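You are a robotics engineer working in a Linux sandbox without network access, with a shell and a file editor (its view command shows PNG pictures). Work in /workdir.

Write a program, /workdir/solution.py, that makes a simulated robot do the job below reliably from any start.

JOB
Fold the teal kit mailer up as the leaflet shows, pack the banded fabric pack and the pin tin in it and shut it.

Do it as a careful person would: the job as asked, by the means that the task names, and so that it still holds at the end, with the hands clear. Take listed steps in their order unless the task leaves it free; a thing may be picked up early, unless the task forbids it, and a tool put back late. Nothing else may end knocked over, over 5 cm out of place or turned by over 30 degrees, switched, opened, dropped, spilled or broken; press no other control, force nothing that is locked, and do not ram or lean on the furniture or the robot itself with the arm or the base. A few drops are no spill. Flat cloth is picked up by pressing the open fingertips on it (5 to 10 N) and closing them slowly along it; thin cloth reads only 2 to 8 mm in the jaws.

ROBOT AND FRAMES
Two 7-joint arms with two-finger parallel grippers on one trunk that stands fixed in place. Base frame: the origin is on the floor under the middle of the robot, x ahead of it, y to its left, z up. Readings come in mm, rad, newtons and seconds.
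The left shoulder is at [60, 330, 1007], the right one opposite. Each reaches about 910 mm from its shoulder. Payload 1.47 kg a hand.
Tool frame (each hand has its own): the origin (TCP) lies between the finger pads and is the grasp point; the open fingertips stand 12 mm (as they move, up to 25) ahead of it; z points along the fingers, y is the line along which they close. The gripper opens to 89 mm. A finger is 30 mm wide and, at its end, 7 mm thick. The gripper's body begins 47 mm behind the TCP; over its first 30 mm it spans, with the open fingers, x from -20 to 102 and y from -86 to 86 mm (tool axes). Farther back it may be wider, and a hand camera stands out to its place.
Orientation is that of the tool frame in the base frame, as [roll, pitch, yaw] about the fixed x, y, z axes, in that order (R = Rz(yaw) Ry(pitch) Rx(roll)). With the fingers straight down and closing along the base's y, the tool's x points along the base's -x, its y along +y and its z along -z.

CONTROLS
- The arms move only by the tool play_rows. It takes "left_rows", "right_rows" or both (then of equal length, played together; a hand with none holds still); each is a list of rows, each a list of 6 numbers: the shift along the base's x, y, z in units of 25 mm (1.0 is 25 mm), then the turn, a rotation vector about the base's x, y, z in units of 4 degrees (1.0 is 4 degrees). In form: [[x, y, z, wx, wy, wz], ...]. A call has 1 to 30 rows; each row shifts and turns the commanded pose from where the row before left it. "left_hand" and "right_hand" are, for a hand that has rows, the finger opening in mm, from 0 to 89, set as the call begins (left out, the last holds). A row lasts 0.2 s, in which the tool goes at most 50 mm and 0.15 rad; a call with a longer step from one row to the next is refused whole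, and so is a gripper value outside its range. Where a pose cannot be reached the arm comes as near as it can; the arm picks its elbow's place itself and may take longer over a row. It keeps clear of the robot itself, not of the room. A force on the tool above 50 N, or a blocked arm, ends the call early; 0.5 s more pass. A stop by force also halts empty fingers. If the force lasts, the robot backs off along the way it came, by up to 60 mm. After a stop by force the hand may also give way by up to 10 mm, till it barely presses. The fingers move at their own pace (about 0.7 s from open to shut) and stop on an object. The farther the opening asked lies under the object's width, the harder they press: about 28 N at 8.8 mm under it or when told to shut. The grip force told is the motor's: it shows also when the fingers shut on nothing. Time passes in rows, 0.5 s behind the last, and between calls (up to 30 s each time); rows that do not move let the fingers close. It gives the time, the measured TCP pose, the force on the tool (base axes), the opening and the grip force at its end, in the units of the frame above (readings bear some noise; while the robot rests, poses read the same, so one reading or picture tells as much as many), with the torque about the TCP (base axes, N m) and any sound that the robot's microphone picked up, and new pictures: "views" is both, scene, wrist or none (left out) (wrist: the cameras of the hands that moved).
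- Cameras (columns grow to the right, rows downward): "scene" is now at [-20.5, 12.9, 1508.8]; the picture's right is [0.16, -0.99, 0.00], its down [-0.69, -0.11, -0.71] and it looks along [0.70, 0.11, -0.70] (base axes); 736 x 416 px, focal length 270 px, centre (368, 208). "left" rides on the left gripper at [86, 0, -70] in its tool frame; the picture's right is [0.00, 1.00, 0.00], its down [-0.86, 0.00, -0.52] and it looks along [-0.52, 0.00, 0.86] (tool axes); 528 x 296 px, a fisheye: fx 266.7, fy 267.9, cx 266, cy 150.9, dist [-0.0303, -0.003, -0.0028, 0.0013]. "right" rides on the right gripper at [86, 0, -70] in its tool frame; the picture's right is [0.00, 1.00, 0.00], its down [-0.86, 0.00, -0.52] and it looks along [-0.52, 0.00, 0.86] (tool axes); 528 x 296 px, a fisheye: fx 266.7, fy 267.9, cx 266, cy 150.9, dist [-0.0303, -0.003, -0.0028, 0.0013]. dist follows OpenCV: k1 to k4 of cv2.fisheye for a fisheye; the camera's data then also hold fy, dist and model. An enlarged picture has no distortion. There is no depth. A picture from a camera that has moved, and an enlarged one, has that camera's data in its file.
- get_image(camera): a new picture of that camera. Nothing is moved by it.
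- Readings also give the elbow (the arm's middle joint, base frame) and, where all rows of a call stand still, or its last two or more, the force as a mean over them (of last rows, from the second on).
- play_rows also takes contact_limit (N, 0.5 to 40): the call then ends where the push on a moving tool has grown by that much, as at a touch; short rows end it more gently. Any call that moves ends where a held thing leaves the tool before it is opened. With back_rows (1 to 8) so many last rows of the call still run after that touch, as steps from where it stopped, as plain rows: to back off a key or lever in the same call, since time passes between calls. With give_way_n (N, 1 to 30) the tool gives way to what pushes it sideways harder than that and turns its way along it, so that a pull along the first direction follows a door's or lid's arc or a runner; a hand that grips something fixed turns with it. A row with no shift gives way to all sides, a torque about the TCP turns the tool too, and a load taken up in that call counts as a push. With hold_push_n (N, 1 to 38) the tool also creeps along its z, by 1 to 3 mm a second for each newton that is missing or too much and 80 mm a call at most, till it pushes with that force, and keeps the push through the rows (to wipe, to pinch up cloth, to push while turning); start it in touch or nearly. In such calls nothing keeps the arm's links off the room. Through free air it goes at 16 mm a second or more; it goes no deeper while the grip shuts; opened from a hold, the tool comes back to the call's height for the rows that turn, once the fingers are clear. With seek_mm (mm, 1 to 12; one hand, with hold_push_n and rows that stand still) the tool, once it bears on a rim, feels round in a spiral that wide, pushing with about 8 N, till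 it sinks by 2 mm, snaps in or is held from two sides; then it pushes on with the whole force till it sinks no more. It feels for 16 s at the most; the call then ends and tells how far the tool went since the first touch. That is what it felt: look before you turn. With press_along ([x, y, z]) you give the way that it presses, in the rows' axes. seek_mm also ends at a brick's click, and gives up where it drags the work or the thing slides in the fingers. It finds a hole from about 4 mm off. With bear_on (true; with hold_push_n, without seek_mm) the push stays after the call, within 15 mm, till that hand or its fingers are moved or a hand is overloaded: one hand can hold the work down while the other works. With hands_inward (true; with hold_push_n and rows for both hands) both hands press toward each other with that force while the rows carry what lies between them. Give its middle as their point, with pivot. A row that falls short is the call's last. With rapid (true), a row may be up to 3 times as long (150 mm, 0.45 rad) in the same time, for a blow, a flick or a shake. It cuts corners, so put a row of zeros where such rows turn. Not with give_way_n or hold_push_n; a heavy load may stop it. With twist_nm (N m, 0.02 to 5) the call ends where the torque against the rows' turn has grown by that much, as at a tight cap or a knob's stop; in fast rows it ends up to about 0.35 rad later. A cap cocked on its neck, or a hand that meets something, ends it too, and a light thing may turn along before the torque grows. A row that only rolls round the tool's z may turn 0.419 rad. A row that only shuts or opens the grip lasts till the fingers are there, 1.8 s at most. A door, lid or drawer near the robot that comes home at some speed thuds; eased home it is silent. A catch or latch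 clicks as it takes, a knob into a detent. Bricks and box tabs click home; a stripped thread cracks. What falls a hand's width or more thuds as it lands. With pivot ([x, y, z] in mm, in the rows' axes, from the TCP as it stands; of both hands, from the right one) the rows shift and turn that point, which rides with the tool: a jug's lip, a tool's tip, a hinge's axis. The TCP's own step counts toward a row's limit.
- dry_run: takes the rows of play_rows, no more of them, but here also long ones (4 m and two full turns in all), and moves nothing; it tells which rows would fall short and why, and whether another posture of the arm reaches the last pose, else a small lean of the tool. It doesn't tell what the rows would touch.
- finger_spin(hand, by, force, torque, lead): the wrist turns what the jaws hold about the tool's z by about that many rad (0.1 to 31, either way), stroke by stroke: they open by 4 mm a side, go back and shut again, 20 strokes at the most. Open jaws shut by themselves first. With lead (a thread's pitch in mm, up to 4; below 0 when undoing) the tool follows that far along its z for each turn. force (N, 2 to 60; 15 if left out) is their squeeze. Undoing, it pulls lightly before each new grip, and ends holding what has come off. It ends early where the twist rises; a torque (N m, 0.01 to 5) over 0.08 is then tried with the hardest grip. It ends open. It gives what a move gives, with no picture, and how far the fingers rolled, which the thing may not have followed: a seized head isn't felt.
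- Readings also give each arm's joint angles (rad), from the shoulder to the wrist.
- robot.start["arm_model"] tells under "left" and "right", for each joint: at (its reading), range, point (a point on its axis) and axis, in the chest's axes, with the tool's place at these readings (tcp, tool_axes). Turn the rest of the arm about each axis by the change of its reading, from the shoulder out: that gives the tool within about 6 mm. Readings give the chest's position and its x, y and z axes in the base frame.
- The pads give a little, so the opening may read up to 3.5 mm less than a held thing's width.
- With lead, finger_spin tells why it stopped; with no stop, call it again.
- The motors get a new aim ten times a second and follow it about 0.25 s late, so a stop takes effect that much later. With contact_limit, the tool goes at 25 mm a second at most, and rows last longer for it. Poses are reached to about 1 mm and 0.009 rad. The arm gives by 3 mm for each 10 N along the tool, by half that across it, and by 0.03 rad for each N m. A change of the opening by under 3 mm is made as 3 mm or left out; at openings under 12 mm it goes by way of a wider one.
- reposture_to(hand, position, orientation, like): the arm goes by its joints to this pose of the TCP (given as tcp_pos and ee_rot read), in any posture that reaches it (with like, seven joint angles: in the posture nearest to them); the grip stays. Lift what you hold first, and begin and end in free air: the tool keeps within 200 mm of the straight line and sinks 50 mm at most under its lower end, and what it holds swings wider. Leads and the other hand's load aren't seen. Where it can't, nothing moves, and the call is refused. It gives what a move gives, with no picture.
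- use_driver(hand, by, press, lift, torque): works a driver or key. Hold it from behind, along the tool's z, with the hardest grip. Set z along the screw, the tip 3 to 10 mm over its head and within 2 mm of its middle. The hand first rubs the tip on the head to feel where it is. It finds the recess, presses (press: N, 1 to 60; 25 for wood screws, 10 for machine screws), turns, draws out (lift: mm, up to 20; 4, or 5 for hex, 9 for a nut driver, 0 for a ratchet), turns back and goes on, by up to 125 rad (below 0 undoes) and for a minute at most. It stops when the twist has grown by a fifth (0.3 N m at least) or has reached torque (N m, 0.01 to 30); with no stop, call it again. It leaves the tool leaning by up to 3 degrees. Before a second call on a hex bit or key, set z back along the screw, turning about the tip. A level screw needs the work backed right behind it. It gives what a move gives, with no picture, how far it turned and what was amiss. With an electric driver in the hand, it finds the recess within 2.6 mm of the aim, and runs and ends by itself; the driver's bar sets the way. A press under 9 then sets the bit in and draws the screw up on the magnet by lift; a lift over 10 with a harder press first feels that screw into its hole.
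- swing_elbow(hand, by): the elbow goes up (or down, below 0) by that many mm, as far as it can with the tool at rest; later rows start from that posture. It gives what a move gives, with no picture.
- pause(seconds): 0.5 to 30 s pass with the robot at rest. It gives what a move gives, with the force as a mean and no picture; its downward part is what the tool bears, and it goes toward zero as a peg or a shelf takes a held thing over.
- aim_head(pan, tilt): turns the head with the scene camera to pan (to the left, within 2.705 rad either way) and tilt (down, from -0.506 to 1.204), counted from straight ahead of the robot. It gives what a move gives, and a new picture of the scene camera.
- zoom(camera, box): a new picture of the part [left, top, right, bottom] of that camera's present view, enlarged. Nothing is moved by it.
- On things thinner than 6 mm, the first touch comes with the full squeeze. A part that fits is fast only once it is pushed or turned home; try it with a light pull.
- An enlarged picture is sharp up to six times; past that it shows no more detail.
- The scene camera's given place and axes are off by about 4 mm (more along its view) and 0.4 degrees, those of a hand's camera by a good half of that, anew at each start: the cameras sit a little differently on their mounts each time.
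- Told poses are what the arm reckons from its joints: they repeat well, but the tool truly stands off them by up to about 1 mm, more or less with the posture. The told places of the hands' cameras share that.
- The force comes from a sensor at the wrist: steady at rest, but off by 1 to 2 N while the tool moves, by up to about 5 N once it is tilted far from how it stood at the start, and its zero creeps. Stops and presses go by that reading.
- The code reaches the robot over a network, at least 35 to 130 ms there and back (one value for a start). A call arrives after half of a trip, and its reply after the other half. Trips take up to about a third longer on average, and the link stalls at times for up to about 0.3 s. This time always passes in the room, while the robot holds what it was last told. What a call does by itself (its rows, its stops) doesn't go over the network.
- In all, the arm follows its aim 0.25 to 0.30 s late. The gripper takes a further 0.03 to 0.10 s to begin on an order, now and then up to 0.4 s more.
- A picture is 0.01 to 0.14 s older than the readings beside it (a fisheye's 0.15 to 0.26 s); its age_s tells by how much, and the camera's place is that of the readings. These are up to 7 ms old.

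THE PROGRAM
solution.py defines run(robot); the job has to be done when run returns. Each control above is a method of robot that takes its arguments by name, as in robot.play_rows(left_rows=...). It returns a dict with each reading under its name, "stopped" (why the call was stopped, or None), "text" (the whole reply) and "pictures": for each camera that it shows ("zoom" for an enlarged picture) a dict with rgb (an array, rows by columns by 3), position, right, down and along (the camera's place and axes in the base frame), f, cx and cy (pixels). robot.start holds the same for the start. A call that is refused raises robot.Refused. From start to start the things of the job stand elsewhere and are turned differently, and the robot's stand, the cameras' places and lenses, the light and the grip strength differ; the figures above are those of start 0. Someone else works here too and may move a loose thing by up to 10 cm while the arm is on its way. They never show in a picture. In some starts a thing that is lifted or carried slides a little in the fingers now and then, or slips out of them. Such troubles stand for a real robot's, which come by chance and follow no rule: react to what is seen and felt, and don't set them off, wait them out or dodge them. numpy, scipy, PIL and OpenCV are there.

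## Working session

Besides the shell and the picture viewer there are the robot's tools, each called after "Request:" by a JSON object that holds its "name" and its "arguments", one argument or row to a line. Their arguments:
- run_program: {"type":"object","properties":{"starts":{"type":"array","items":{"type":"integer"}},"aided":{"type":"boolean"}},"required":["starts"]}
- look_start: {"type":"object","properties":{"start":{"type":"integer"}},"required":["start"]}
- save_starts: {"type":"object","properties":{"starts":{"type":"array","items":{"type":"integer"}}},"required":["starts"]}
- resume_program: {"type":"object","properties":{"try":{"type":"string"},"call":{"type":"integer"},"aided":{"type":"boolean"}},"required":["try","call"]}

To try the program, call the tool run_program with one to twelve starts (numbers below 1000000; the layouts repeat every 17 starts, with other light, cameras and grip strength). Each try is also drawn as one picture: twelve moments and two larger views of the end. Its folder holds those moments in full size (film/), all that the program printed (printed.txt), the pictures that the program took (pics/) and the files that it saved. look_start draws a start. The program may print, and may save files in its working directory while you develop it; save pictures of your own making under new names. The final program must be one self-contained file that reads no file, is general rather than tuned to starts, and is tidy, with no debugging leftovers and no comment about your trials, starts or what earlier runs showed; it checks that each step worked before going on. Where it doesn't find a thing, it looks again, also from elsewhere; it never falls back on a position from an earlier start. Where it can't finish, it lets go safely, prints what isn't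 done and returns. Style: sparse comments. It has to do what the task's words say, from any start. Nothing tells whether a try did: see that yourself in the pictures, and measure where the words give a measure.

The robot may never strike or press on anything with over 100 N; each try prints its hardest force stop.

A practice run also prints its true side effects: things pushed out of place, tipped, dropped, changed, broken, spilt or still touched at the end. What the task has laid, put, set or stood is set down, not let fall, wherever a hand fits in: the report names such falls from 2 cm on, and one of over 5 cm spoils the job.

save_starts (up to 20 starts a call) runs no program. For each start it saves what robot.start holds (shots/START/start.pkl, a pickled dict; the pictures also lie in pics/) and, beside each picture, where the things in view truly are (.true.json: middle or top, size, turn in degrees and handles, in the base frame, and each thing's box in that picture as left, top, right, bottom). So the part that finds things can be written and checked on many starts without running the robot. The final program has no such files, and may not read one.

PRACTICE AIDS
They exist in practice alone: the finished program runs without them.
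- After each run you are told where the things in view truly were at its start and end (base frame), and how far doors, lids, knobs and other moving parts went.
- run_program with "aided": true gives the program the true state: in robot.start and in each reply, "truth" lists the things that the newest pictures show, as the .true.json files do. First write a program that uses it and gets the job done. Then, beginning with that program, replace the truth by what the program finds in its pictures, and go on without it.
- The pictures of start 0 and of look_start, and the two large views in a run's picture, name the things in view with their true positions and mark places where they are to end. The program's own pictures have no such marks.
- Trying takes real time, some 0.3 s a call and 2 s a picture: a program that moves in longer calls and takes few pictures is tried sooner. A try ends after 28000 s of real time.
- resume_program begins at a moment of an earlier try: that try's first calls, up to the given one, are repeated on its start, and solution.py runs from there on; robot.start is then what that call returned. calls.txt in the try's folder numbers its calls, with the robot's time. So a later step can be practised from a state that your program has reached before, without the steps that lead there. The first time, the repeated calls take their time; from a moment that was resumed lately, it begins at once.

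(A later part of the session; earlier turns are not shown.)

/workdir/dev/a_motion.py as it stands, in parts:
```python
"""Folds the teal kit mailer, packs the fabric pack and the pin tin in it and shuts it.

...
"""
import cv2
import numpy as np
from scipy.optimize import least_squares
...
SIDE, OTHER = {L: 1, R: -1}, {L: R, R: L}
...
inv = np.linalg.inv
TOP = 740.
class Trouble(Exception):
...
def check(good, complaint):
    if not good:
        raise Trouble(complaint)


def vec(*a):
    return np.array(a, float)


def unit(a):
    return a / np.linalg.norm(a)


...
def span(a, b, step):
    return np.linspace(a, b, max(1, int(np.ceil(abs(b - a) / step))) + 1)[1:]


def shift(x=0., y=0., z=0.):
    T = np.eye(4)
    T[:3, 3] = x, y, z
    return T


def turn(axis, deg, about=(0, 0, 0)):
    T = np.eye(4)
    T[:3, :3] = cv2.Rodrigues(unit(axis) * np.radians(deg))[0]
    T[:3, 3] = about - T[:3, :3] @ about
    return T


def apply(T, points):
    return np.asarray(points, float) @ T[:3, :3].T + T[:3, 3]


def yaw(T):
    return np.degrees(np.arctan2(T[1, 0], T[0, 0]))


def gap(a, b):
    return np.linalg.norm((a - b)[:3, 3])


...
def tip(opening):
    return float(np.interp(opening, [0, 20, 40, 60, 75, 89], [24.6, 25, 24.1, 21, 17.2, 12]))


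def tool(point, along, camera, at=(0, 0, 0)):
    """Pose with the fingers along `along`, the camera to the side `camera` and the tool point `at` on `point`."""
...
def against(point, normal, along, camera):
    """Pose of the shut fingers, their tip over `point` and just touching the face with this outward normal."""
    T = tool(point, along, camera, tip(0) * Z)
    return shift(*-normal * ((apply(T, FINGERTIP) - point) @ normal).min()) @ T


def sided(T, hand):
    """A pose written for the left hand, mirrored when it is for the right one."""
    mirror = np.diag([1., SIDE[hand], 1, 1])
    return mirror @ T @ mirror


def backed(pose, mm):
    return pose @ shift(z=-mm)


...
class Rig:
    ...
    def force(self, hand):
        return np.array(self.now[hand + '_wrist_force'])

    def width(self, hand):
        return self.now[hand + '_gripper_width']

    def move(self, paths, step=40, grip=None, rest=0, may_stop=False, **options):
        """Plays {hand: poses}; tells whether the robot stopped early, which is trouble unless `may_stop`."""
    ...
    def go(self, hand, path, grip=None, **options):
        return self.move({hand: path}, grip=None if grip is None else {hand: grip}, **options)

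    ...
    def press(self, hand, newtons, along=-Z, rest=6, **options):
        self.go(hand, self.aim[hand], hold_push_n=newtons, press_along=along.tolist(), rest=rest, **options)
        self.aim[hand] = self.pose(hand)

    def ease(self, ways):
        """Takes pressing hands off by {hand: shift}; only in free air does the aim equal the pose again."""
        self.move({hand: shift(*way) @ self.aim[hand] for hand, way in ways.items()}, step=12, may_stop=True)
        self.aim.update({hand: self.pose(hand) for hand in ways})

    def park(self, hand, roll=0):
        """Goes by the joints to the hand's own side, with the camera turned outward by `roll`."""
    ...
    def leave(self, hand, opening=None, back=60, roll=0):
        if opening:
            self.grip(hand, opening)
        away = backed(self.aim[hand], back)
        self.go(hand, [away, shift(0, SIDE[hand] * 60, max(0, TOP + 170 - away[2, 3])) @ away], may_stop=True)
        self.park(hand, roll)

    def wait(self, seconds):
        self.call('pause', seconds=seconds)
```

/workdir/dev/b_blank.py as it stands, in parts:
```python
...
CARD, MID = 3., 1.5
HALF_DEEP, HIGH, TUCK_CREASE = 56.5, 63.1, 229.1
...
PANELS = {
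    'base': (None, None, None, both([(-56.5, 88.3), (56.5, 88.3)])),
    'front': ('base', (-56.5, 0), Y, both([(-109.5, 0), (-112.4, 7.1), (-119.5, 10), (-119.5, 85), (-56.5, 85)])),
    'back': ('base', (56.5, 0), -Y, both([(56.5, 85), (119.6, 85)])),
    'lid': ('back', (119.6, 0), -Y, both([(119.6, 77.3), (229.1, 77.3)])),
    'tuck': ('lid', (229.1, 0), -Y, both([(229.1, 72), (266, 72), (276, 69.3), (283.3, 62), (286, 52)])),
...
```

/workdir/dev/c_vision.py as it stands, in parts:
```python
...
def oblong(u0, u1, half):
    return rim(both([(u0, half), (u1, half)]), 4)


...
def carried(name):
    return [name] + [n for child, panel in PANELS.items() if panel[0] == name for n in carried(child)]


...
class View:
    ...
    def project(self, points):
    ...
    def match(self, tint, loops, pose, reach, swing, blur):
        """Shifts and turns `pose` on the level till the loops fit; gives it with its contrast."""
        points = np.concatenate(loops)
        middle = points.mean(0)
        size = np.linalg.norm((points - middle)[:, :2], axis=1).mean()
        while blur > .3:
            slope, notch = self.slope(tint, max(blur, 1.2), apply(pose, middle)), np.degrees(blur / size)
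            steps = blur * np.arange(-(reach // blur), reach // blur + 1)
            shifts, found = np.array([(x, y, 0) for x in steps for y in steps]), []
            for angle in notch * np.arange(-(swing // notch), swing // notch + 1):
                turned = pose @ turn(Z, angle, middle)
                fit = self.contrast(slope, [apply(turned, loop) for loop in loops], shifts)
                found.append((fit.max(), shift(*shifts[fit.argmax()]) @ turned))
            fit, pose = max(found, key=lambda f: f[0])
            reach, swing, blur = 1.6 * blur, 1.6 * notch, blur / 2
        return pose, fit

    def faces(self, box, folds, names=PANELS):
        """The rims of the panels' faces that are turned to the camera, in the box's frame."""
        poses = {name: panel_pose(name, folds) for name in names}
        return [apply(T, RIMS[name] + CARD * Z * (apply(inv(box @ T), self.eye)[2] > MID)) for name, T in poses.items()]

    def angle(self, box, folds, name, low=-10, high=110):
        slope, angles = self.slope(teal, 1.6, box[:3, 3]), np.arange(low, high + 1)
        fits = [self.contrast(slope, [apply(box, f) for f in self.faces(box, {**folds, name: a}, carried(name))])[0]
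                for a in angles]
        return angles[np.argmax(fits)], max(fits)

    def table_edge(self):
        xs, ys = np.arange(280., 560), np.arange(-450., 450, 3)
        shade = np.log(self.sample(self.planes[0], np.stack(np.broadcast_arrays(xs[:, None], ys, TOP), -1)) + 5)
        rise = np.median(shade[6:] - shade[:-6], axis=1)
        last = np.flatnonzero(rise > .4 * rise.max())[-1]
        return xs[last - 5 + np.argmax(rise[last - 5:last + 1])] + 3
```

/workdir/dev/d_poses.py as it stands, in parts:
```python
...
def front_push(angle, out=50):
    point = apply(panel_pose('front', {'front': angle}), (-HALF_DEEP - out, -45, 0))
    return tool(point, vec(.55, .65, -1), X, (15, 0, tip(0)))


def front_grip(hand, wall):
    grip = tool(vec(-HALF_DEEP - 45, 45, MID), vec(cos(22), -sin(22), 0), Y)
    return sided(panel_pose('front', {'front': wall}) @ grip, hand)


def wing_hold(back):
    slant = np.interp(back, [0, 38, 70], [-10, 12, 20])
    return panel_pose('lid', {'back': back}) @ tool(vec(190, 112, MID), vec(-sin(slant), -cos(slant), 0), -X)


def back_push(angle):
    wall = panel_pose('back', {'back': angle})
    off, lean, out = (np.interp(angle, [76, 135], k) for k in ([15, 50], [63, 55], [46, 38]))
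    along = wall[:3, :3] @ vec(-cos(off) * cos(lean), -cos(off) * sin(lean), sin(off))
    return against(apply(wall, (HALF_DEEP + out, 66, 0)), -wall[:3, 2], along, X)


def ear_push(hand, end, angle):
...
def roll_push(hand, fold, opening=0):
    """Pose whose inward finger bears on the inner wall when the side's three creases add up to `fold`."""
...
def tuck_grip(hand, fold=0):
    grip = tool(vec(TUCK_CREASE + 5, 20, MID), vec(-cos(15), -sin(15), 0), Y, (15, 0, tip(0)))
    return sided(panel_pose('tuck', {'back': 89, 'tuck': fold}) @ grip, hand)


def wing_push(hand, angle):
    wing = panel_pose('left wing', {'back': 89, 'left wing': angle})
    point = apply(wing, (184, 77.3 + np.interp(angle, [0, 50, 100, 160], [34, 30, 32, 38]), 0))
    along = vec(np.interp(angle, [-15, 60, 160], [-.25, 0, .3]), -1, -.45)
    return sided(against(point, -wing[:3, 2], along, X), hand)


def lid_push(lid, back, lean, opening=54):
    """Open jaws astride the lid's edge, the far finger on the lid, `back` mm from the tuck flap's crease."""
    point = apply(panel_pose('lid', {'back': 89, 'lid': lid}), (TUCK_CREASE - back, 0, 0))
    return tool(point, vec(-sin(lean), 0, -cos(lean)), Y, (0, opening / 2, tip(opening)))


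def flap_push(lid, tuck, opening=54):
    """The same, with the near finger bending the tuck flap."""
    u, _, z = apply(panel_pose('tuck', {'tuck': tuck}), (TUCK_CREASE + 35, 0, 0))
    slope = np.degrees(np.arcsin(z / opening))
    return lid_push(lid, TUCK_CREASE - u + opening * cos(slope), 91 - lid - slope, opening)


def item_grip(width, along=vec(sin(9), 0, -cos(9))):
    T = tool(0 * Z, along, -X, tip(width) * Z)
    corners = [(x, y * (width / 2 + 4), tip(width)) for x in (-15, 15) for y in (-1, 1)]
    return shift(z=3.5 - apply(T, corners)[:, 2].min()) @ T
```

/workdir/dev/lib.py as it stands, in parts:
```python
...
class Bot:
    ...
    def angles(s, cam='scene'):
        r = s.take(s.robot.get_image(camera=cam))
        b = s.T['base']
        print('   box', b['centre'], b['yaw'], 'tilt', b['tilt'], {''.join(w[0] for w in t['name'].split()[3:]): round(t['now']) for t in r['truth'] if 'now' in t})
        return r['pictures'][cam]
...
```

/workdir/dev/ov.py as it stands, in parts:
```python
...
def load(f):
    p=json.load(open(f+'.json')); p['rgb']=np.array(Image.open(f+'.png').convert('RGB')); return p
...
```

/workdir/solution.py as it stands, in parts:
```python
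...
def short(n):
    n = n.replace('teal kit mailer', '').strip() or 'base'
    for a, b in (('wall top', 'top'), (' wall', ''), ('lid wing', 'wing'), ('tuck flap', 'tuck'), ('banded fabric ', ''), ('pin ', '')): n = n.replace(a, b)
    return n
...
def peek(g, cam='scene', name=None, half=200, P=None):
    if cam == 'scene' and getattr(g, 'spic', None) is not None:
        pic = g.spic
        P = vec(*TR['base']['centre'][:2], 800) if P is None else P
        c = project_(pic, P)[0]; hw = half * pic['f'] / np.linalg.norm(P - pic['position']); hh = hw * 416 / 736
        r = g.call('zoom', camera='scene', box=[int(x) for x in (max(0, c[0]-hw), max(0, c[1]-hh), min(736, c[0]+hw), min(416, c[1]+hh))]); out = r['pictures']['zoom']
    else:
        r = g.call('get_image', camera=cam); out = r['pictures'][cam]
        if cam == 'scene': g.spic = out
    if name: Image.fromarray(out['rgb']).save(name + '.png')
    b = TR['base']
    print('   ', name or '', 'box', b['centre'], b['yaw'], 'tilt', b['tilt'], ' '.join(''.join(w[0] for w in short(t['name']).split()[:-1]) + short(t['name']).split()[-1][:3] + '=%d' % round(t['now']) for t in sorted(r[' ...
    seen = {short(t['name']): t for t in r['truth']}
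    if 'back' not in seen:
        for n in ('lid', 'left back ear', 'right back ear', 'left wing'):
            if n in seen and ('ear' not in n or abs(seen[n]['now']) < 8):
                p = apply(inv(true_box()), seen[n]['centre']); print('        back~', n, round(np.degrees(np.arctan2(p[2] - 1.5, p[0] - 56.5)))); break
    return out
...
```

View /tmp/m.png

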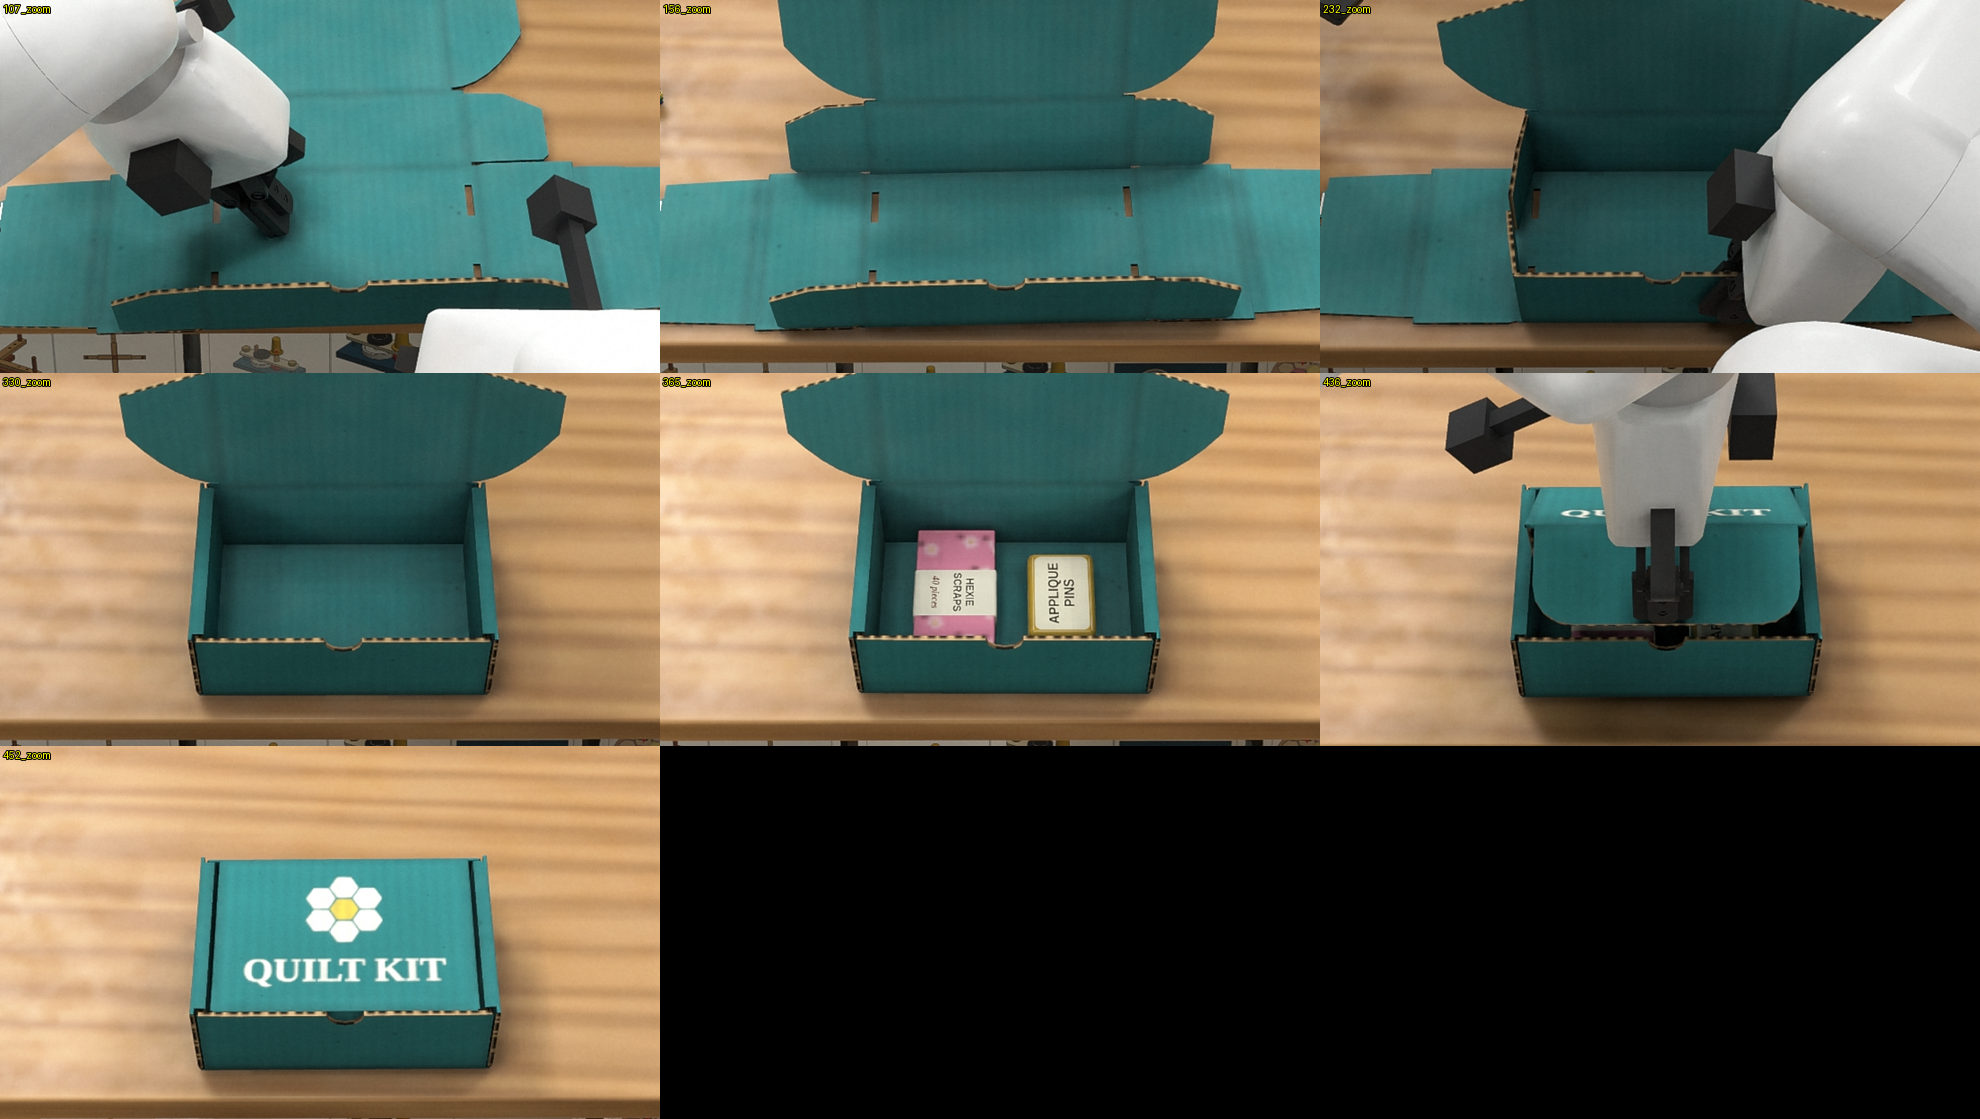

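```bash
cd /workdir/dev; cat > e_job.py <<'EOF'


# The job

Item = namedtuple('Item', 'name width place tint outline')
ITEMS = {L: Item('fabric pack', 52, 32, pale, oblong(-50, 50, 26)),
         R: Item('pin tin', 42, -38, label, oblong(-27, 27, 17))}
ITEM_HIGH = 18


class Job(Rig):
    def __init__(self, robot):
        super().__init__(robot)
        self.correction, self.folds, self.carrying = np.eye(4), {}, {}

    def look(self, point, half):
        """The scene camera's picture, enlarged to `half` mm on either side of the point."""
        frame = vec(*self.wide.picture['rgb'].shape[1::-1])
        size = frame * min(.5, half * self.wide.picture['f'] / np.linalg.norm(point - self.wide.eye) / frame[0])
        middle = np.clip(self.wide.project(point), size, frame - size)
        reply = self.call('zoom', camera='scene', box=[round(float(k)) for k in (*middle - size, *middle + size)])
        return View(reply['pictures']['zoom'], self.correction)

    def stand_off(self, *hands):
        self.move({hand: shift(*vec(340, 470 * SIDE[hand], TOP + 260) - self.aim[hand][:3, 3]) @ self.aim[hand]
                   for hand in hands})

    def calibrate(self):
        """Corrects the scene camera's place by where it sees the fingertips."""
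        for hand in SIDE:
            self.park(hand)
        picture = self.call('aim_head', pan=0., tilt=.87)['pictures']['scene']
        self.correction, self.wide = np.eye(4), View(picture)
        eye, tips, sights = self.wide.eye, [], []
        spots = {hand: vec(490, 130 * s, TOP + 60) for hand, s in SIDE.items()}
        self.move({hand: tool(spots[hand], vec(0, -s, -1), s * np.cross(vec(0, -s, -1), spots[hand] - eye), tip(0) * Z)
                   for hand, s in SIDE.items()}, grip={L: 0, R: 0}, rest=2)
        for hand in SIDE:
            pose = self.pose(hand)
            face = 4.5 * np.sign(apply(inv(pose), eye)[1])
            finger = apply(pose, oblong(-15, tip(0), 15)[:, [1, 2, 0]] + face * Y)
            error, fit = self.look(spots[hand], 170).match(dark, [finger], np.eye(4), 22, 0, 3)
            check(fit > .15, 'the fingertips are not seen')
            tips.append(finger.mean(0))
            sights.append(unit(apply(error, tips[-1]) - eye))

        def moved(p):
            return shift(*p[:3] * 5) @ turn(X, p[3] * .4, eye) @ turn(Y, p[4] * .4, eye) @ turn(Z, p[5] * .4, eye)

        self.correction = moved(least_squares(
            lambda p: np.r_[p, np.cross(sights, apply(inv(moved(p)), tips) - eye).ravel() / .4], np.zeros(6)).x)
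        self.wide = View(picture, self.correction)
        self.move({hand: sided(tool(vec(400, 360, TOP + 240), -Z, X), hand) for hand in SIDE})
        self.stand_off(L, R)
        self.edge = self.look(vec(450, 0, TOP), 600).table_edge()
        self.home = shift(np.clip(480, self.edge + 60, self.edge + 80), 0, TOP)

    def locate(self, *creases):
        """Finds the mailer near where it was, and then the angles of these creases."""
        view = self.look(apply(self.box, (50, 0, 0)), 390)
        box, fit = view.match(teal, view.faces(self.box, self.folds), self.box, 120, 30, 8)
        check(fit > .04, 'the mailer is not seen')
        loose = [name for wall in ('front', 'back') if self.folds.get(wall, 90) != 90 for name in carried(wall)]
        sure = [name for name in PANELS if name not in loose + carried('lid') * ('back' in self.folds)]
        self.box, _ = view.match(teal, view.faces(box, self.folds, sure), box, 6, 2, 2)
        for name in creases:
            self.folds[name] = view.angle(self.box, self.folds, name)
        return self.box

    def find_item(self, hand, guess=None):
        item, s = ITEMS[hand], SIDE[hand]
        if guess is None:
            self.stand_off(hand)
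            middle = shift(580, 330 * s, TOP)
            guess, _ = self.look(middle[:3, 3], 480).match(item.tint, [item.outline + ITEM_HIGH * Z], middle, 250, 90, 5)
        pose, fit = self.look(guess[:3, 3], 200).match(item.tint, [item.outline + ITEM_HIGH * Z], guess, 6, 6, 2)
        check(fit > .2, f'the {item.name} is not seen')
        return pose if (s * yaw(pose) - 10) % 360 < 180 else pose @ turn(Z, 180)

    def pick(self, hand):
        item = ITEMS[hand]
        self.park(hand, -90)
        pose, grip = self.find_item(hand), item_grip(item.width)
        self.go(hand, shift(z=110) @ pose @ grip, grip=item.width + 28)
        pose = self.find_item(hand, pose)
        self.go(hand, shift(z=24) @ pose @ grip, step=25)
        self.go(hand, pose @ grip, step=5, contact_limit=8)
        check(abs(self.grip(hand, item.width - 7) - item.width) < 4.5, f'the {item.name} is not in the fingers')
        self.carrying[hand] = grip
        return grip

    def set_aside(self, hand):
        item, s = ITEMS[hand], SIDE[hand]
        grip = self.carrying[hand] if hand in self.carrying else self.pick(hand)
        spot = shift(self.edge + 80, 470 * s, TOP) @ turn(Z, 60 * s) @ grip
        self.go(hand, [shift(z=12) @ self.aim[hand], shift(z=12) @ spot], step=25)
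        self.go(hand, shift(z=-1) @ spot, step=3, contact_limit=4, may_stop=True)
        check(self.width(hand) > item.width - 4.5, f'the {item.name} slipped out')
        del self.carrying[hand]
        self.leave(hand, item.width + 24, 100)

    def slide_blank(self):
        """Drags the flat blank under two fingertips till its front wall overhangs the table's edge."""
        goal, middle = shift(self.edge + 46, 0, TOP), vec(35, 0, 0)
        self.stand_off(L, R)
        view, guess = self.look(vec(560, 0, TOP), 560), shift(540, 0, TOP)
        self.box, _ = view.match(teal, view.faces(guess, {}), guess, 220, 180, 14)
        for _ in range(20):
            centre, off = apply(self.locate(), middle), yaw(goal @ inv(self.box))
            way = apply(goal, middle) - centre
            if abs(off) < 3 and abs(way[0]) < 5 and abs(way[1]) < 15:
                break
            off = np.clip(off, -30, 30) * (np.linalg.norm(way) < 90)
            way *= min(1, 75 / np.linalg.norm(way))
            paths = {hand: [tool(centre + k * way + apply(turn(Z, k * off), s * 90 * Y) + (CARD + 1) * Z,
                                 vec(.35, -.3 * s, -1), X, 29 * Z) for k in np.linspace(-.3, 1.2, 7)]
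                     for hand, s in SIDE.items()}
            self.move({hand: [shift(z=60) @ p[0], shift(z=4) @ p[0]] for hand, p in paths.items()}, grip={L: 0, R: 0})
            self.move({hand: self.aim[hand] for hand in SIDE}, rest=5, hold_push_n=8, press_along=[0, 0, -1])
            self.aim.update({hand: p[0] for hand, p in paths.items()})
            self.move({hand: p[1:] for hand, p in paths.items()}, step=10, hold_push_n=8, press_along=[0, 0, -1])
            self.ease({L: 40 * Z, R: 40 * Z})
            self.stand_off(L, R)
            self.box = shift(*way) @ turn(Z, off, centre) @ self.box
        else:
            raise Trouble('the blank does not follow the fingers')

    def hold_down(self, hand, pose, newtons=18):
        self.go(hand, [shift(z=50) @ pose, shift(z=5) @ pose], grip=0)
        self.press(hand, newtons, bear_on=True)

    def fold_front(self):
        for hand in SIDE:
            self.park(hand)
        box = self.locate()
        self.hold_down(L, box @ tool(vec(22, 40, CARD), vec(0, -.5, -1), X, 27 * Z))
        start = box @ front_push(-30, 85)
        self.go(R, [shift(z=150) @ start, start], grip=0)
        self.go(R, [box @ front_push(a) for a in (-30, *span(-30, 125, 10))], step=15)
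        self.press(R, 6, box[:3, :3] @ unit(X - Z), rest=12)
        self.wait(25)
        self.ease({R: box[:3, :3] @ vec(-14, 0, 14)})
        self.go(R, [box @ front_push(a) for a in span(125, 50, 10)], step=15)
        self.ease({L: 40 * Z, R: vec(-30, -20, 40)})
        for hand in SIDE:
            self.leave(hand)
        self.folds['front'] = 80
        self.locate('front')
        check(self.folds['front'] > 70, 'the front wall does not stand')

    def hold_front(self, hand, wall):
        """Takes the mailer by its front wall and brings it home, the wall at this angle."""
        self.park(hand, 90)
        pose = self.locate('front') @ front_grip(hand, self.folds['front'])
        self.go(hand, [backed(pose, 130), backed(pose, 55)], grip=40)
        self.go(hand, pose, step=15)
        self.pinch(hand, 'front wall')
        self.go(hand, self.home @ front_grip(hand, wall), step=12)
        self.box = self.home
        return self.aim[hand]

    def pinch(self, hand, name):
        check(1.5 < self.grip(hand, 0) < 5, f'the {name} is not in the fingers')

    def raise_back(self):
        """Tips the blank so that the other hand gets at a lid wing, and swings the back wall up by it."""
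        self.park(L, 140)
        home, hold = self.home, inv(self.home) @ self.hold_front(R, 83)

        def tipped(k):
            return home @ turn(X, 20 * k, (0, -220, 0))

        def wing(k):
            return tipped(k) @ turn(Y, 26 * k - 20, (-HALF_DEEP, 0, MID)) @ wing_hold(0)

        self.go(R, [tipped(k) @ hold for k in span(0, 1, .1)], step=10)
        self.go(L, [shift(-40, 0, 50) @ backed(wing(1), 110), backed(wing(1), 60)], grip=55)
        self.go(L, wing(1), step=15)
        self.pinch(L, 'lid wing')
        self.go(L, self.aim[L], grip=14, rest=3, may_stop=True)
        self.move({R: [tipped(k) @ hold for k in span(1, 0, .07)], L: [wing(k) for k in span(1, 0, .07)]}, step=20)
        self.move({}, grip={L: 22, R: 40}, rest=3)
        base = home @ sided(tool(vec(5, 20, CARD), vec(.1, -.3, -1), Y, 28 * Z), R)
        self.go(R, [backed(self.aim[R], 70), shift(z=75) @ base])
        self.go(R, shift(-4, 0, 35) @ base, grip=0)
        self.go(R, shift(z=4) @ base, step=5)
        self.press(R, 15, bear_on=True)
        self.go(L, [home @ wing_hold(a) for a in (*span(33, 82, 5), *span(82, 42, 5))], step=15)
        self.ease({R: 90 * Z})
        self.hold_side(home)
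        self.go(L, [home @ wing_hold(a) for a in span(42, 146, 5)], grip=14, step=15, rest=3)
        self.go(L, [home @ wing_hold(a) for a in span(146, 76, 5)], step=20)
        self.leave(L, 40, 80)
        self.leave(R)
        self.folds['back'] = 72
        self.locate('back')
        check(self.folds['back'] > 55, 'the back wall does not stand')

    def hold_side(self, box):
        pose = box @ sided(tool(vec(0, 175, CARD), vec(0, -.5, -1), Y, 29 * Z), R)
        self.go(R, shift(z=90) @ pose)
        self.hold_down(R, pose)

    def get_behind(self, box):
        start = box @ back_push(min(68, self.folds['back'] - 4))
        way_in = [shift(0, 120, 90) @ start, shift(0, 90, 0) @ start, start]
        self.go(L, way_in, grip=0, step=25)
        return way_in[::-1]

    def crease_back(self):
        self.park(L)
        self.park(R, 90)
        box = self.locate('back')
        self.hold_side(box)
        way_out = self.get_behind(box)
        self.go(L, [box @ back_push(a) for a in span(68, 136, 7)], step=12)
        self.press(L, 26, rest=14)
        self.wait(30)
        self.ease({L: vec(8, 0, 24)})
        self.go(L, [box @ back_push(a) for a in span(125, 68, 7)] + way_out, step=15)
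        self.park(L)
        self.leave(R)
        self.locate('back')
        check(self.folds['back'] > 83, 'the back wall does not stand upright')

    def fold_ears(self, hand):
        box, ears = self.home, {f'{hand} back ear': 'back', f'{hand} front ear': 'front'}
        self.park(hand, 140)
        self.hold_front(OTHER[hand], 86)
        for name, end in ears.items():
            first = -35 if end == 'back' else -18
            start = box @ ear_push(hand, end, first)
            self.go(hand, [backed(start, 130), backed(start, 50)], grip=0)
            self.go(hand, start, step=20)
            self.go(hand, [box @ ear_push(hand, end, a) for a in span(first, 155, 9)], step=12, rest=3)
            self.go(hand, [box @ ear_push(hand, end, a) for a in span(155, 110, 15)], step=12)
            self.go(hand, shift(0, SIDE[hand] * 30, 90) @ self.aim[hand], step=20)
            self.folds[name] = 85
        self.leave(hand)
        self.leave(OTHER[hand], 40, roll=90)
        self.locate('front', 'back', *ears)
        check(min(self.folds[name] for name in ears) > 70, f'the {hand} ears do not stay in')

    def right_back(self):
        self.park(L)
        self.locate('back')
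        self.hold_front(R, 86)
        way_out = self.get_behind(self.home)
        self.go(L, [self.home @ back_push(a) for a in span(68, 93, 5)], step=8, rest=2)
        self.go(L, way_out, step=20)
        self.park(L)
        self.leave(R, 40, roll=90)
        self.locate('back')
        check(self.folds['back'] > 84, 'the back wall leans')

    def roll_side(self, hand):
        box, holder, near = self.home, OTHER[hand], shift(self.edge + 8, 0, TOP)
        self.park(hand, -100)
        hold = self.hold_front(holder, 88)
        self.go(holder, near @ front_grip(holder, 88), step=15)
        start, out = near @ roll_push(hand, -5), shift(y=SIDE[hand] * 50)
        self.go(hand, [shift(z=120) @ out @ start, out @ start], grip=0)
        self.go(hand, start, step=20)
        self.go(hand, [near @ roll_push(hand, a) for a in span(-5, 20, 6)], step=15)
        self.move({holder: hold, hand: box @ roll_push(hand, 20)}, step=15)
        self.go(hand, [box @ roll_push(hand, a) for a in span(20, 92, 7)], step=15)
        self.go(hand, box @ roll_push(hand, 92, 54), grip=54, step=10)
        self.go(hand, [box @ roll_push(hand, a, 54) for a in span(92, 180, 8)], step=10)
        for fold, opening in ((205, 52), (225, 47), (240, 40), (250, 31)):
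            self.go(hand, box @ roll_push(hand, fold, opening), grip=opening, step=4)
        clicks = self.clicks
        self.go(hand, box @ roll_push(hand, 270, 10), grip=0, step=3, rest=4)
        check(7 < self.width(hand) < 13, f'the {hand} wall does not roll over')
        self.grip(hand, 26)
        top = box @ sided(tool(vec(0, 84, HIGH + CARD), -Z, -X, tip(0) * Z), hand)
        self.go(hand, shift(z=18) @ top, step=20)
        self.grip(hand, 0)
        self.go(hand, shift(z=4) @ top, step=7)
        self.press(hand, 25, rest=9)
        self.ease({hand: 50 * Z})
        self.leave(hand, roll=-90)
        self.leave(holder, 40, roll=90)
        check(self.clicks - clicks > 1, f'the tabs of the {hand} wall do not click home')
        self.folds.update({f'{hand} {name}': 90 for name in ('outer', 'top', 'inner')})

    def pack(self, hand):
        item, s = ITEMS[hand], SIDE[hand]
        self.folds.update(front=90, back=90)
        grip = self.pick(hand)
        box = self.locate()

        def inside(u, high):
            return box @ shift(u, item.place, CARD + high) @ turn(X, 10 * s, (0, -s * item.width / 2, 0)) @ grip

        self.go(hand, shift(z=100) @ self.aim[hand], step=25)
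        self.go(hand, [box @ shift(-30, s * 220, 100) @ turn(Z, s * 45) @ grip,
                       box @ shift(-12, item.place, 100) @ grip, inside(-8, 72)], step=30)
        self.go(hand, [inside(6, 70), inside(4, 60), inside(4, 6)], step=8)
        self.go(hand, inside(4, -3), step=2, contact_limit=3, may_stop=True)
        check(self.width(hand) > item.width - 4.5, f'the {item.name} slipped out')
        check(gap(self.aim[hand], inside(4, 0)) < 5, f'the {item.name} does not go in')
        del self.carrying[hand]
        self.grip(hand, item.width + 7)
        self.go(hand, shift(*box[:3, :3] @ vec(-8, -s * 10, 60)) @ self.aim[hand], step=15)
        self.go(hand, shift(-20, 0, 100) @ self.aim[hand])
        self.park(hand, -90)

    def hold_tuck(self, hand, box):
        hold = box @ tuck_grip(hand)
        self.park(hand, 90)
        self.go(hand, [shift(z=110) @ hold, backed(hold, 65)], grip=55)
        self.go(hand, hold, step=20)
        self.pinch(hand, 'tuck flap')
        self.go(hand, shift(z=-1.5) @ hold, rest=1)

    def fold_wing(self, hand):
        name = hand + ' wing'
        self.park(hand)
        box = self.locate()
        self.hold_tuck(OTHER[hand], box)
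        start = box @ wing_push(hand, -18)
        self.go(hand, [backed(start, 130), backed(start, 50)], grip=0)
        self.go(hand, start, step=20)
        self.go(hand, [box @ wing_push(hand, a) for a in span(-18, 168, 9)], step=12, rest=3)
        self.wait(8)
        self.go(hand, [box @ wing_push(hand, a) for a in span(168, 72, 12)], step=12)
        self.leave(hand, back=100)
        self.leave(OTHER[hand], 55, roll=90)
        self.folds[name] = 99
        self.locate('lid', name)
        check(self.folds[name] > 87, f'the {name} does not stay folded')

    def hold_rim(self, box):
        pose = box @ sided(against(vec(-8, 83, HIGH + CARD), Z, vec(0, -.9, -1), X), R)
        self.park(R)
        self.go(R, [shift(0, -40, 60) @ pose, shift(z=5) @ pose], grip=0)
        self.press(R, 24, rest=7, bear_on=True)

    def fold_tuck(self):
        box = self.locate()
        self.hold_tuck(L, box)
        self.hold_rim(box)
        self.go(L, [box @ shift(z=-2) @ tuck_grip(L, a) for a in span(0, 106, 5)], step=15, rest=3)
        self.go(L, [box @ shift(z=-1) @ tuck_grip(L, a) for a in span(106, 58, 8)], step=25)
        self.leave(L, 30, 90, roll=90)
        self.leave(R)
        self.folds['tuck'] = 56
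        self.locate('lid', 'tuck')
        check(self.folds['tuck'] > 42, 'the tuck flap does not stay folded')

    def shut_lid(self):
        self.park(L, 90)
        box = self.locate()
        self.hold_rim(box)
        start = box @ lid_push(-6, 22, 10, 85)
        self.go(L, [shift(0, 60, 100) @ start, shift(z=70) @ start], grip=85)
        self.go(L, start, step=20)
        self.go(L, [box @ lid_push(a, 24, 10 + a / 4, 85) for a in span(-6, 35, 5)] + [box @ lid_push(50, 20, 20)], step=12)
        self.grip(L, 54)
        path = ([flap_push(np.interp(a, [60, 100, 114], [50, 52, 56]), a) for a in span(56, 114, 5)]
                + [flap_push(a, 114) for a in span(56, 69, 2)])
        self.go(L, [box @ pose for pose in path], step=6)
        self.go(L, [box @ lid_push(69 + 3 * k, 52 - 32 * k, 25 * k - 15) for k in span(0, 1, .15)], step=6, may_stop=True)
        self.go(L, [box @ lid_push(a, 20, 6) for a in span(72, 92, 2)], step=5, rest=2, may_stop=True)
        self.leave(L)
        self.leave(R)
        self.folds['lid'] = 90
        self.locate('lid')
        check(self.folds['lid'] > 86, 'the lid does not stay shut')

    def let_go(self):
        for hand in SIDE:
            if hand in self.carrying and self.width(hand) > ITEMS[hand].width - 4.5:
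                self.set_aside(hand)
            self.carrying.pop(hand, None)
            self.leave(hand, min(89, self.width(hand) + 16))

    def attempt(self, step, *args):
        for _ in range(3):
            try:
                step(*args)
                return True
            except Trouble as trouble:
                print('Trouble:', trouble)
                with suppress(Trouble):
                    self.let_go()
        return False


def run(robot):
    job = Job(robot)
    plan = [('find the table', job.calibrate),
            ('move the fabric pack aside', job.set_aside, L),
            ('move the pin tin aside', job.set_aside, R),
            ('slide the blank to the edge', job.slide_blank),
            ('fold the front wall up', job.fold_front),
            ('fold the back wall up', job.raise_back),
            ('crease the back wall', job.crease_back),
            ('fold the right ears in', job.fold_ears, R),
            ('fold the left ears in', job.fold_ears, L),
            ('set the back wall upright', job.right_back),
            ('roll the left wall over', job.roll_side, L),
            ('roll the right wall over', job.roll_side, R),
            ('pack the fabric pack', job.pack, L),
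            ('pack the pin tin', job.pack, R),
            ('fold the left wing', job.fold_wing, L),
            ('fold the right wing', job.fold_wing, R),
            ('fold the tuck flap', job.fold_tuck),
            ('shut the lid', job.shut_lid)]
    for i, (_, *step) in enumerate(plan):
        if not job.attempt(*step):
            print('Not done:', ', '.join(name for name, *_ in plan[i:]))
            return
    print('The mailer is folded, packed and shut.')
EOF
python3 - <<'EOF'
import re
p='/workdir/dev/a_motion.py'; s=open(p).read()
s=s.replace('"""\nimport cv2','"""\nfrom collections import namedtuple\nfrom contextlib import suppress\n\nimport cv2')
open(p,'w').write(s)
p='/workdir/dev/c_vision.py'; s=open(p).read()
s=s.replace("        return angles[np.argmax(fits)], max(fits)","        return angles[np.argmax(fits)]")
s=s.replace("reach, swing, blur = 1.6 * blur, 1.6 * notch, blur / 2","reach, swing, blur = 1.6 * blur, min(swing, 1.6 * notch), blur / 2")
open(p,'w').write(s)
EOF
cat > z_dev.py <<'EOF'


# ---- dev only
import time, traceback
np.set_printoptions(precision=1, suppress=True, linewidth=220)
TR = {}
def short(n):
    n = n.replace('teal kit mailer', '').strip() or 'base'
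    for a, b in (('wall top', 'top'), (' wall', ''), ('lid wing', 'wing'), ('tuck flap', 'tuck'), ('banded fabric ', ''), ('pin ', '')): n = n.replace(a, b)
    return n
def abbr(n):
    w = n.split(); return ''.join(k[0] for k in w[:-1]) + w[-1][:3]
LOG = open('log.txt', 'w')
def log(*a):
    print(*a, file=LOG); LOG.flush()
_print = print
def print(*a, **k):
    if 'file' not in k: _print(*a, file=LOG)
    _print(*a, **k)
_call = Rig.call
def call(s, name, **a):
    s.n = getattr(s, 'n', 0) + 1
    r = _call(s, name, **a)
    if r.get('truth'):
        s.seen = {short(t['name']): t for t in r['truth']}; TR.update(s.seen)
    if name in ('get_image', 'zoom', 'dry_run'): return r
    hs = [h for h in SIDE if h + '_rows' in a or a.get('hand') == h]
    ex = [l for l in r['text'].split('\n') if not l.startswith(('left_', 'right_', 'time', 'chest', 'head pan', 'left joints', 'right joints', 'taken'))]
    ex = [e for e in ex if "changed by as much" not in e and "still press" not in e]
    who = [f.name for f in traceback.extract_stack() if f.name not in ('call', 'move', 'go', 'attempt', 'run', '<module>', 'wrapped')][-2:]
    log(f"#{s.n} t{r['time']:.0f} {'.'.join(who)} " + ' '.join(f"{h[0]} p{s.pose(h)[:3,3].round()} F{s.force(h).round()} w{s.width(h)}" for h in hs), ('  !! ' + ' | '.join(ex)[:200]) if ex else '')
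    return r
Rig.call = call
def true_box():
    m = TR['base']
    return shift(*m['centre'][:2], 740) @ turn(Z, m['yaw'] + 90)
def state(s):
    return ' '.join(f"{abbr(n)}={round(t['now'])}" for n, t in sorted(getattr(s, 'seen', {}).items()) if 'now' in t and abs(t['now']) > 1.5)
_match = View.match
def match(s, tint, loops, pose, reach, swing, blur):
    t = time.process_time(); r = _match(s, tint, loops, pose, reach, swing, blur)
    log(f'   = match {tint.__name__} reach {reach} -> {r[0][:3, 3]} yaw {yaw(r[0]):.1f} fit {r[1]:.3f} ({time.process_time() - t:.1f}s)')
    return r
View.match = match
_locate = Job.locate
def locate(s, *creases):
    b = _locate(s, *creases)
    est = ' '.join(f'{abbr(n)}={s.folds[n]}' for n in creases)
    err = f'err {(b - true_box())[:2, 3]} {yaw(b @ inv(true_box())):.1f}' if 'base' in TR else ''
    log(f'   > #{s.n} box {b[:2, 3]} {yaw(b):.1f} {err} est {est} | {state(s)}')
    return b
Job.locate = locate
_find = Job.find_item
def find_item(s, hand, *a, **k):
    p = _find(s, hand, *a, **k); t = TR.get('pack' if hand == L else 'tin')
    log(f'   > #{s.n} {ITEMS[hand].name} {p[:2, 3]} {yaw(p):.1f}', f"err {p[:2, 3] - t['centre'][:2]} {(yaw(p) - t['yaw'] + 90) % 180 - 90:.1f}" if t else '')
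    return p
Job.find_item = find_item
_attempt = Job.attempt
def attempt(s, step, *args):
    log(f'== #{getattr(s, "n", 0)} {step.__name__} {args}')
    if step.__name__ == STOP: raise Stop
    if SKIP and (step.__name__, *args) != SKIP[0]: return True
    if SKIP: SKIP.clear(); RESUME(s)
    return _attempt(s, step, *args)
Job.attempt = attempt
class Stop(Exception): pass
STOP, SKIP, RESUME = None, [], None
_run = run
def run(robot):
    try: _run(robot)
    except Stop: pass
EOF
cat > build.sh <<'EOF'
#!/bin/bash
# build.sh final | build.sh [extra dev lines]
cd /workdir/dev
cat a_motion.py b_blank.py c_vision.py d_poses.py e_job.py > final.py
if [ "$1" == final ]; then cp final.py ../solution.py; else { cat final.py z_dev.py; echo "$1"; } > ../solution.py; fi
python3 -m py_compile ../solution.py && rm -rf ../__pycache__
EOF
chmod +x build.sh; ./build.sh "STOP='fold_front'"; head -20 b_blank.py | cut -c1-80 | head -3; tail -3 a_motion.py
```

```text
# The blank in its own frame: x to the lid, y to the left, z up from the table. 

    def wait(self, seconds):
        self.call('pause', seconds=seconds)
```

```bash
cd /workdir/dev; cat > t_items.py <<'EOF'
from final import *
import json,pickle
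np.set_printoptions(precision=1, suppress=True, linewidth=220)
for k in range(17):
    st=pickle.load(open(f'/workdir/shots/{k}/start.pkl','rb')); v=View(st['pictures']['scene'])
    tr={t['name']:t for t in json.load(open(f'/workdir/shots/{k}/pics/000_scene.true.json'))['things']}
    out=f'{k:2d} '
    for hand,n in ((L,'banded fabric pack'),(R,'pin tin')):
        it=ITEMS[hand]
        p,fit=v.match(it.tint,[it.outline+18*Z],shift(580,330*SIDE[hand],TOP),250,90,5)
        t=tr.get(n)
        out+=f"| {fit:.2f} "+(f"err {p[:2,3]-t['centre'][:2]} {(yaw(p)-t['yaw']+90)%180-90:.0f} " if t else 'unseen')
    print(out)
EOF
time python3 t_items.py
```

```text
 0 | 0.36 err [-6.7  4.9] 0 | 0.50 err [-10.4   3.8] -2 
 1 | 0.32 err [-5.7  1.8] -1 | 0.47 err [-8.6  5.4] 2 
 2 | 0.20 err [24.9 -1.5] -0 | 0.38 err [-6.2 12.9] 1 
 3 | 0.26 err [-26.3  27.7] -2 | 0.43 err [-13.2   2.9] 2 
 4 | 0.21 err [-13.6  23.6] -1 | 0.31 err [-2.3 -8.3] -1 
 5 | 0.44 err [ 249.8 -110.4] 47 | 0.47 err [-10.7   5.3] 3 
 6 | 0.14 err [232.3  56.6] -59 | 0.32 err [5.7 8.7] -2 
 7 | 0.25 err [-30.6 -21.4] 3 | 0.43 err [  4.4 -11.2] 1 
 8 | 0.46 err [ 3.4 -1.6] -0 | 0.57 err [-2.2  4.2] 1 
 9 | 0.23 err [37.4 17.4] 1 | 0.36 err [ 9.4 -6.4] -1 
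10 | 0.11 err [165.9  26.5] 73 | 0.33 err [ 3.2 -2.2] 1 
11 | 0.32 err [171.9  36.8] 89 | 0.56 err [0.2 2.9] 1 
12 | 0.26 err [23.8 29.6] 1 | 0.32 err [8.2 6.3] 1 
13 | 0.29 err [240.7  -3.1] -17 | 0.43 err [ 6. -2.] -2 
14 | 0.32 err [ 9.8 23.6] 1 | 0.51 err [ 0.4 -7.1] -0 
15 | 0.43 err [ 222.6 -109.8] 1 | 0.59 err [ 3.4 -0.4] 1 
16 | 0.15 err [34.8 11.2] 2 | 0.30 err [14.7 -4.8] 2 
real	0m43.821s
user	0m39.050s
sys	0m5.549s
```

```bash
cd /workdir/dev; cat > t_crop.py <<'EOF'
from final import *
import json,pickle
from PIL import Image
ims=[]
for k in range(17):
    st=pickle.load(open(f'/workdir/shots/{k}/start.pkl','rb')); v=View(st['pictures']['scene'])
    tr={t['name']:t for t in json.load(open(f'/workdir/shots/{k}/pics/000_scene.true.json'))['things']}
    c=v.project(np.array(tr['banded fabric pack']['centre'])).round().astype(int)
    im=st['pictures']['scene']['rgb'][c[1]-45:c[1]+25,c[0]-45:c[0]+45]
    ims.append(cv2.resize(im,None,fx=3.5,fy=3.5,interpolation=cv2.INTER_CUBIC))
ims.append(0*ims[0])
Image.fromarray(np.vstack([np.hstack(ims[i:i+6]) for i in (0,6,12)])).save('/tmp/m.png')
EOF
python3 t_crop.py
```

```text
(no output)
```

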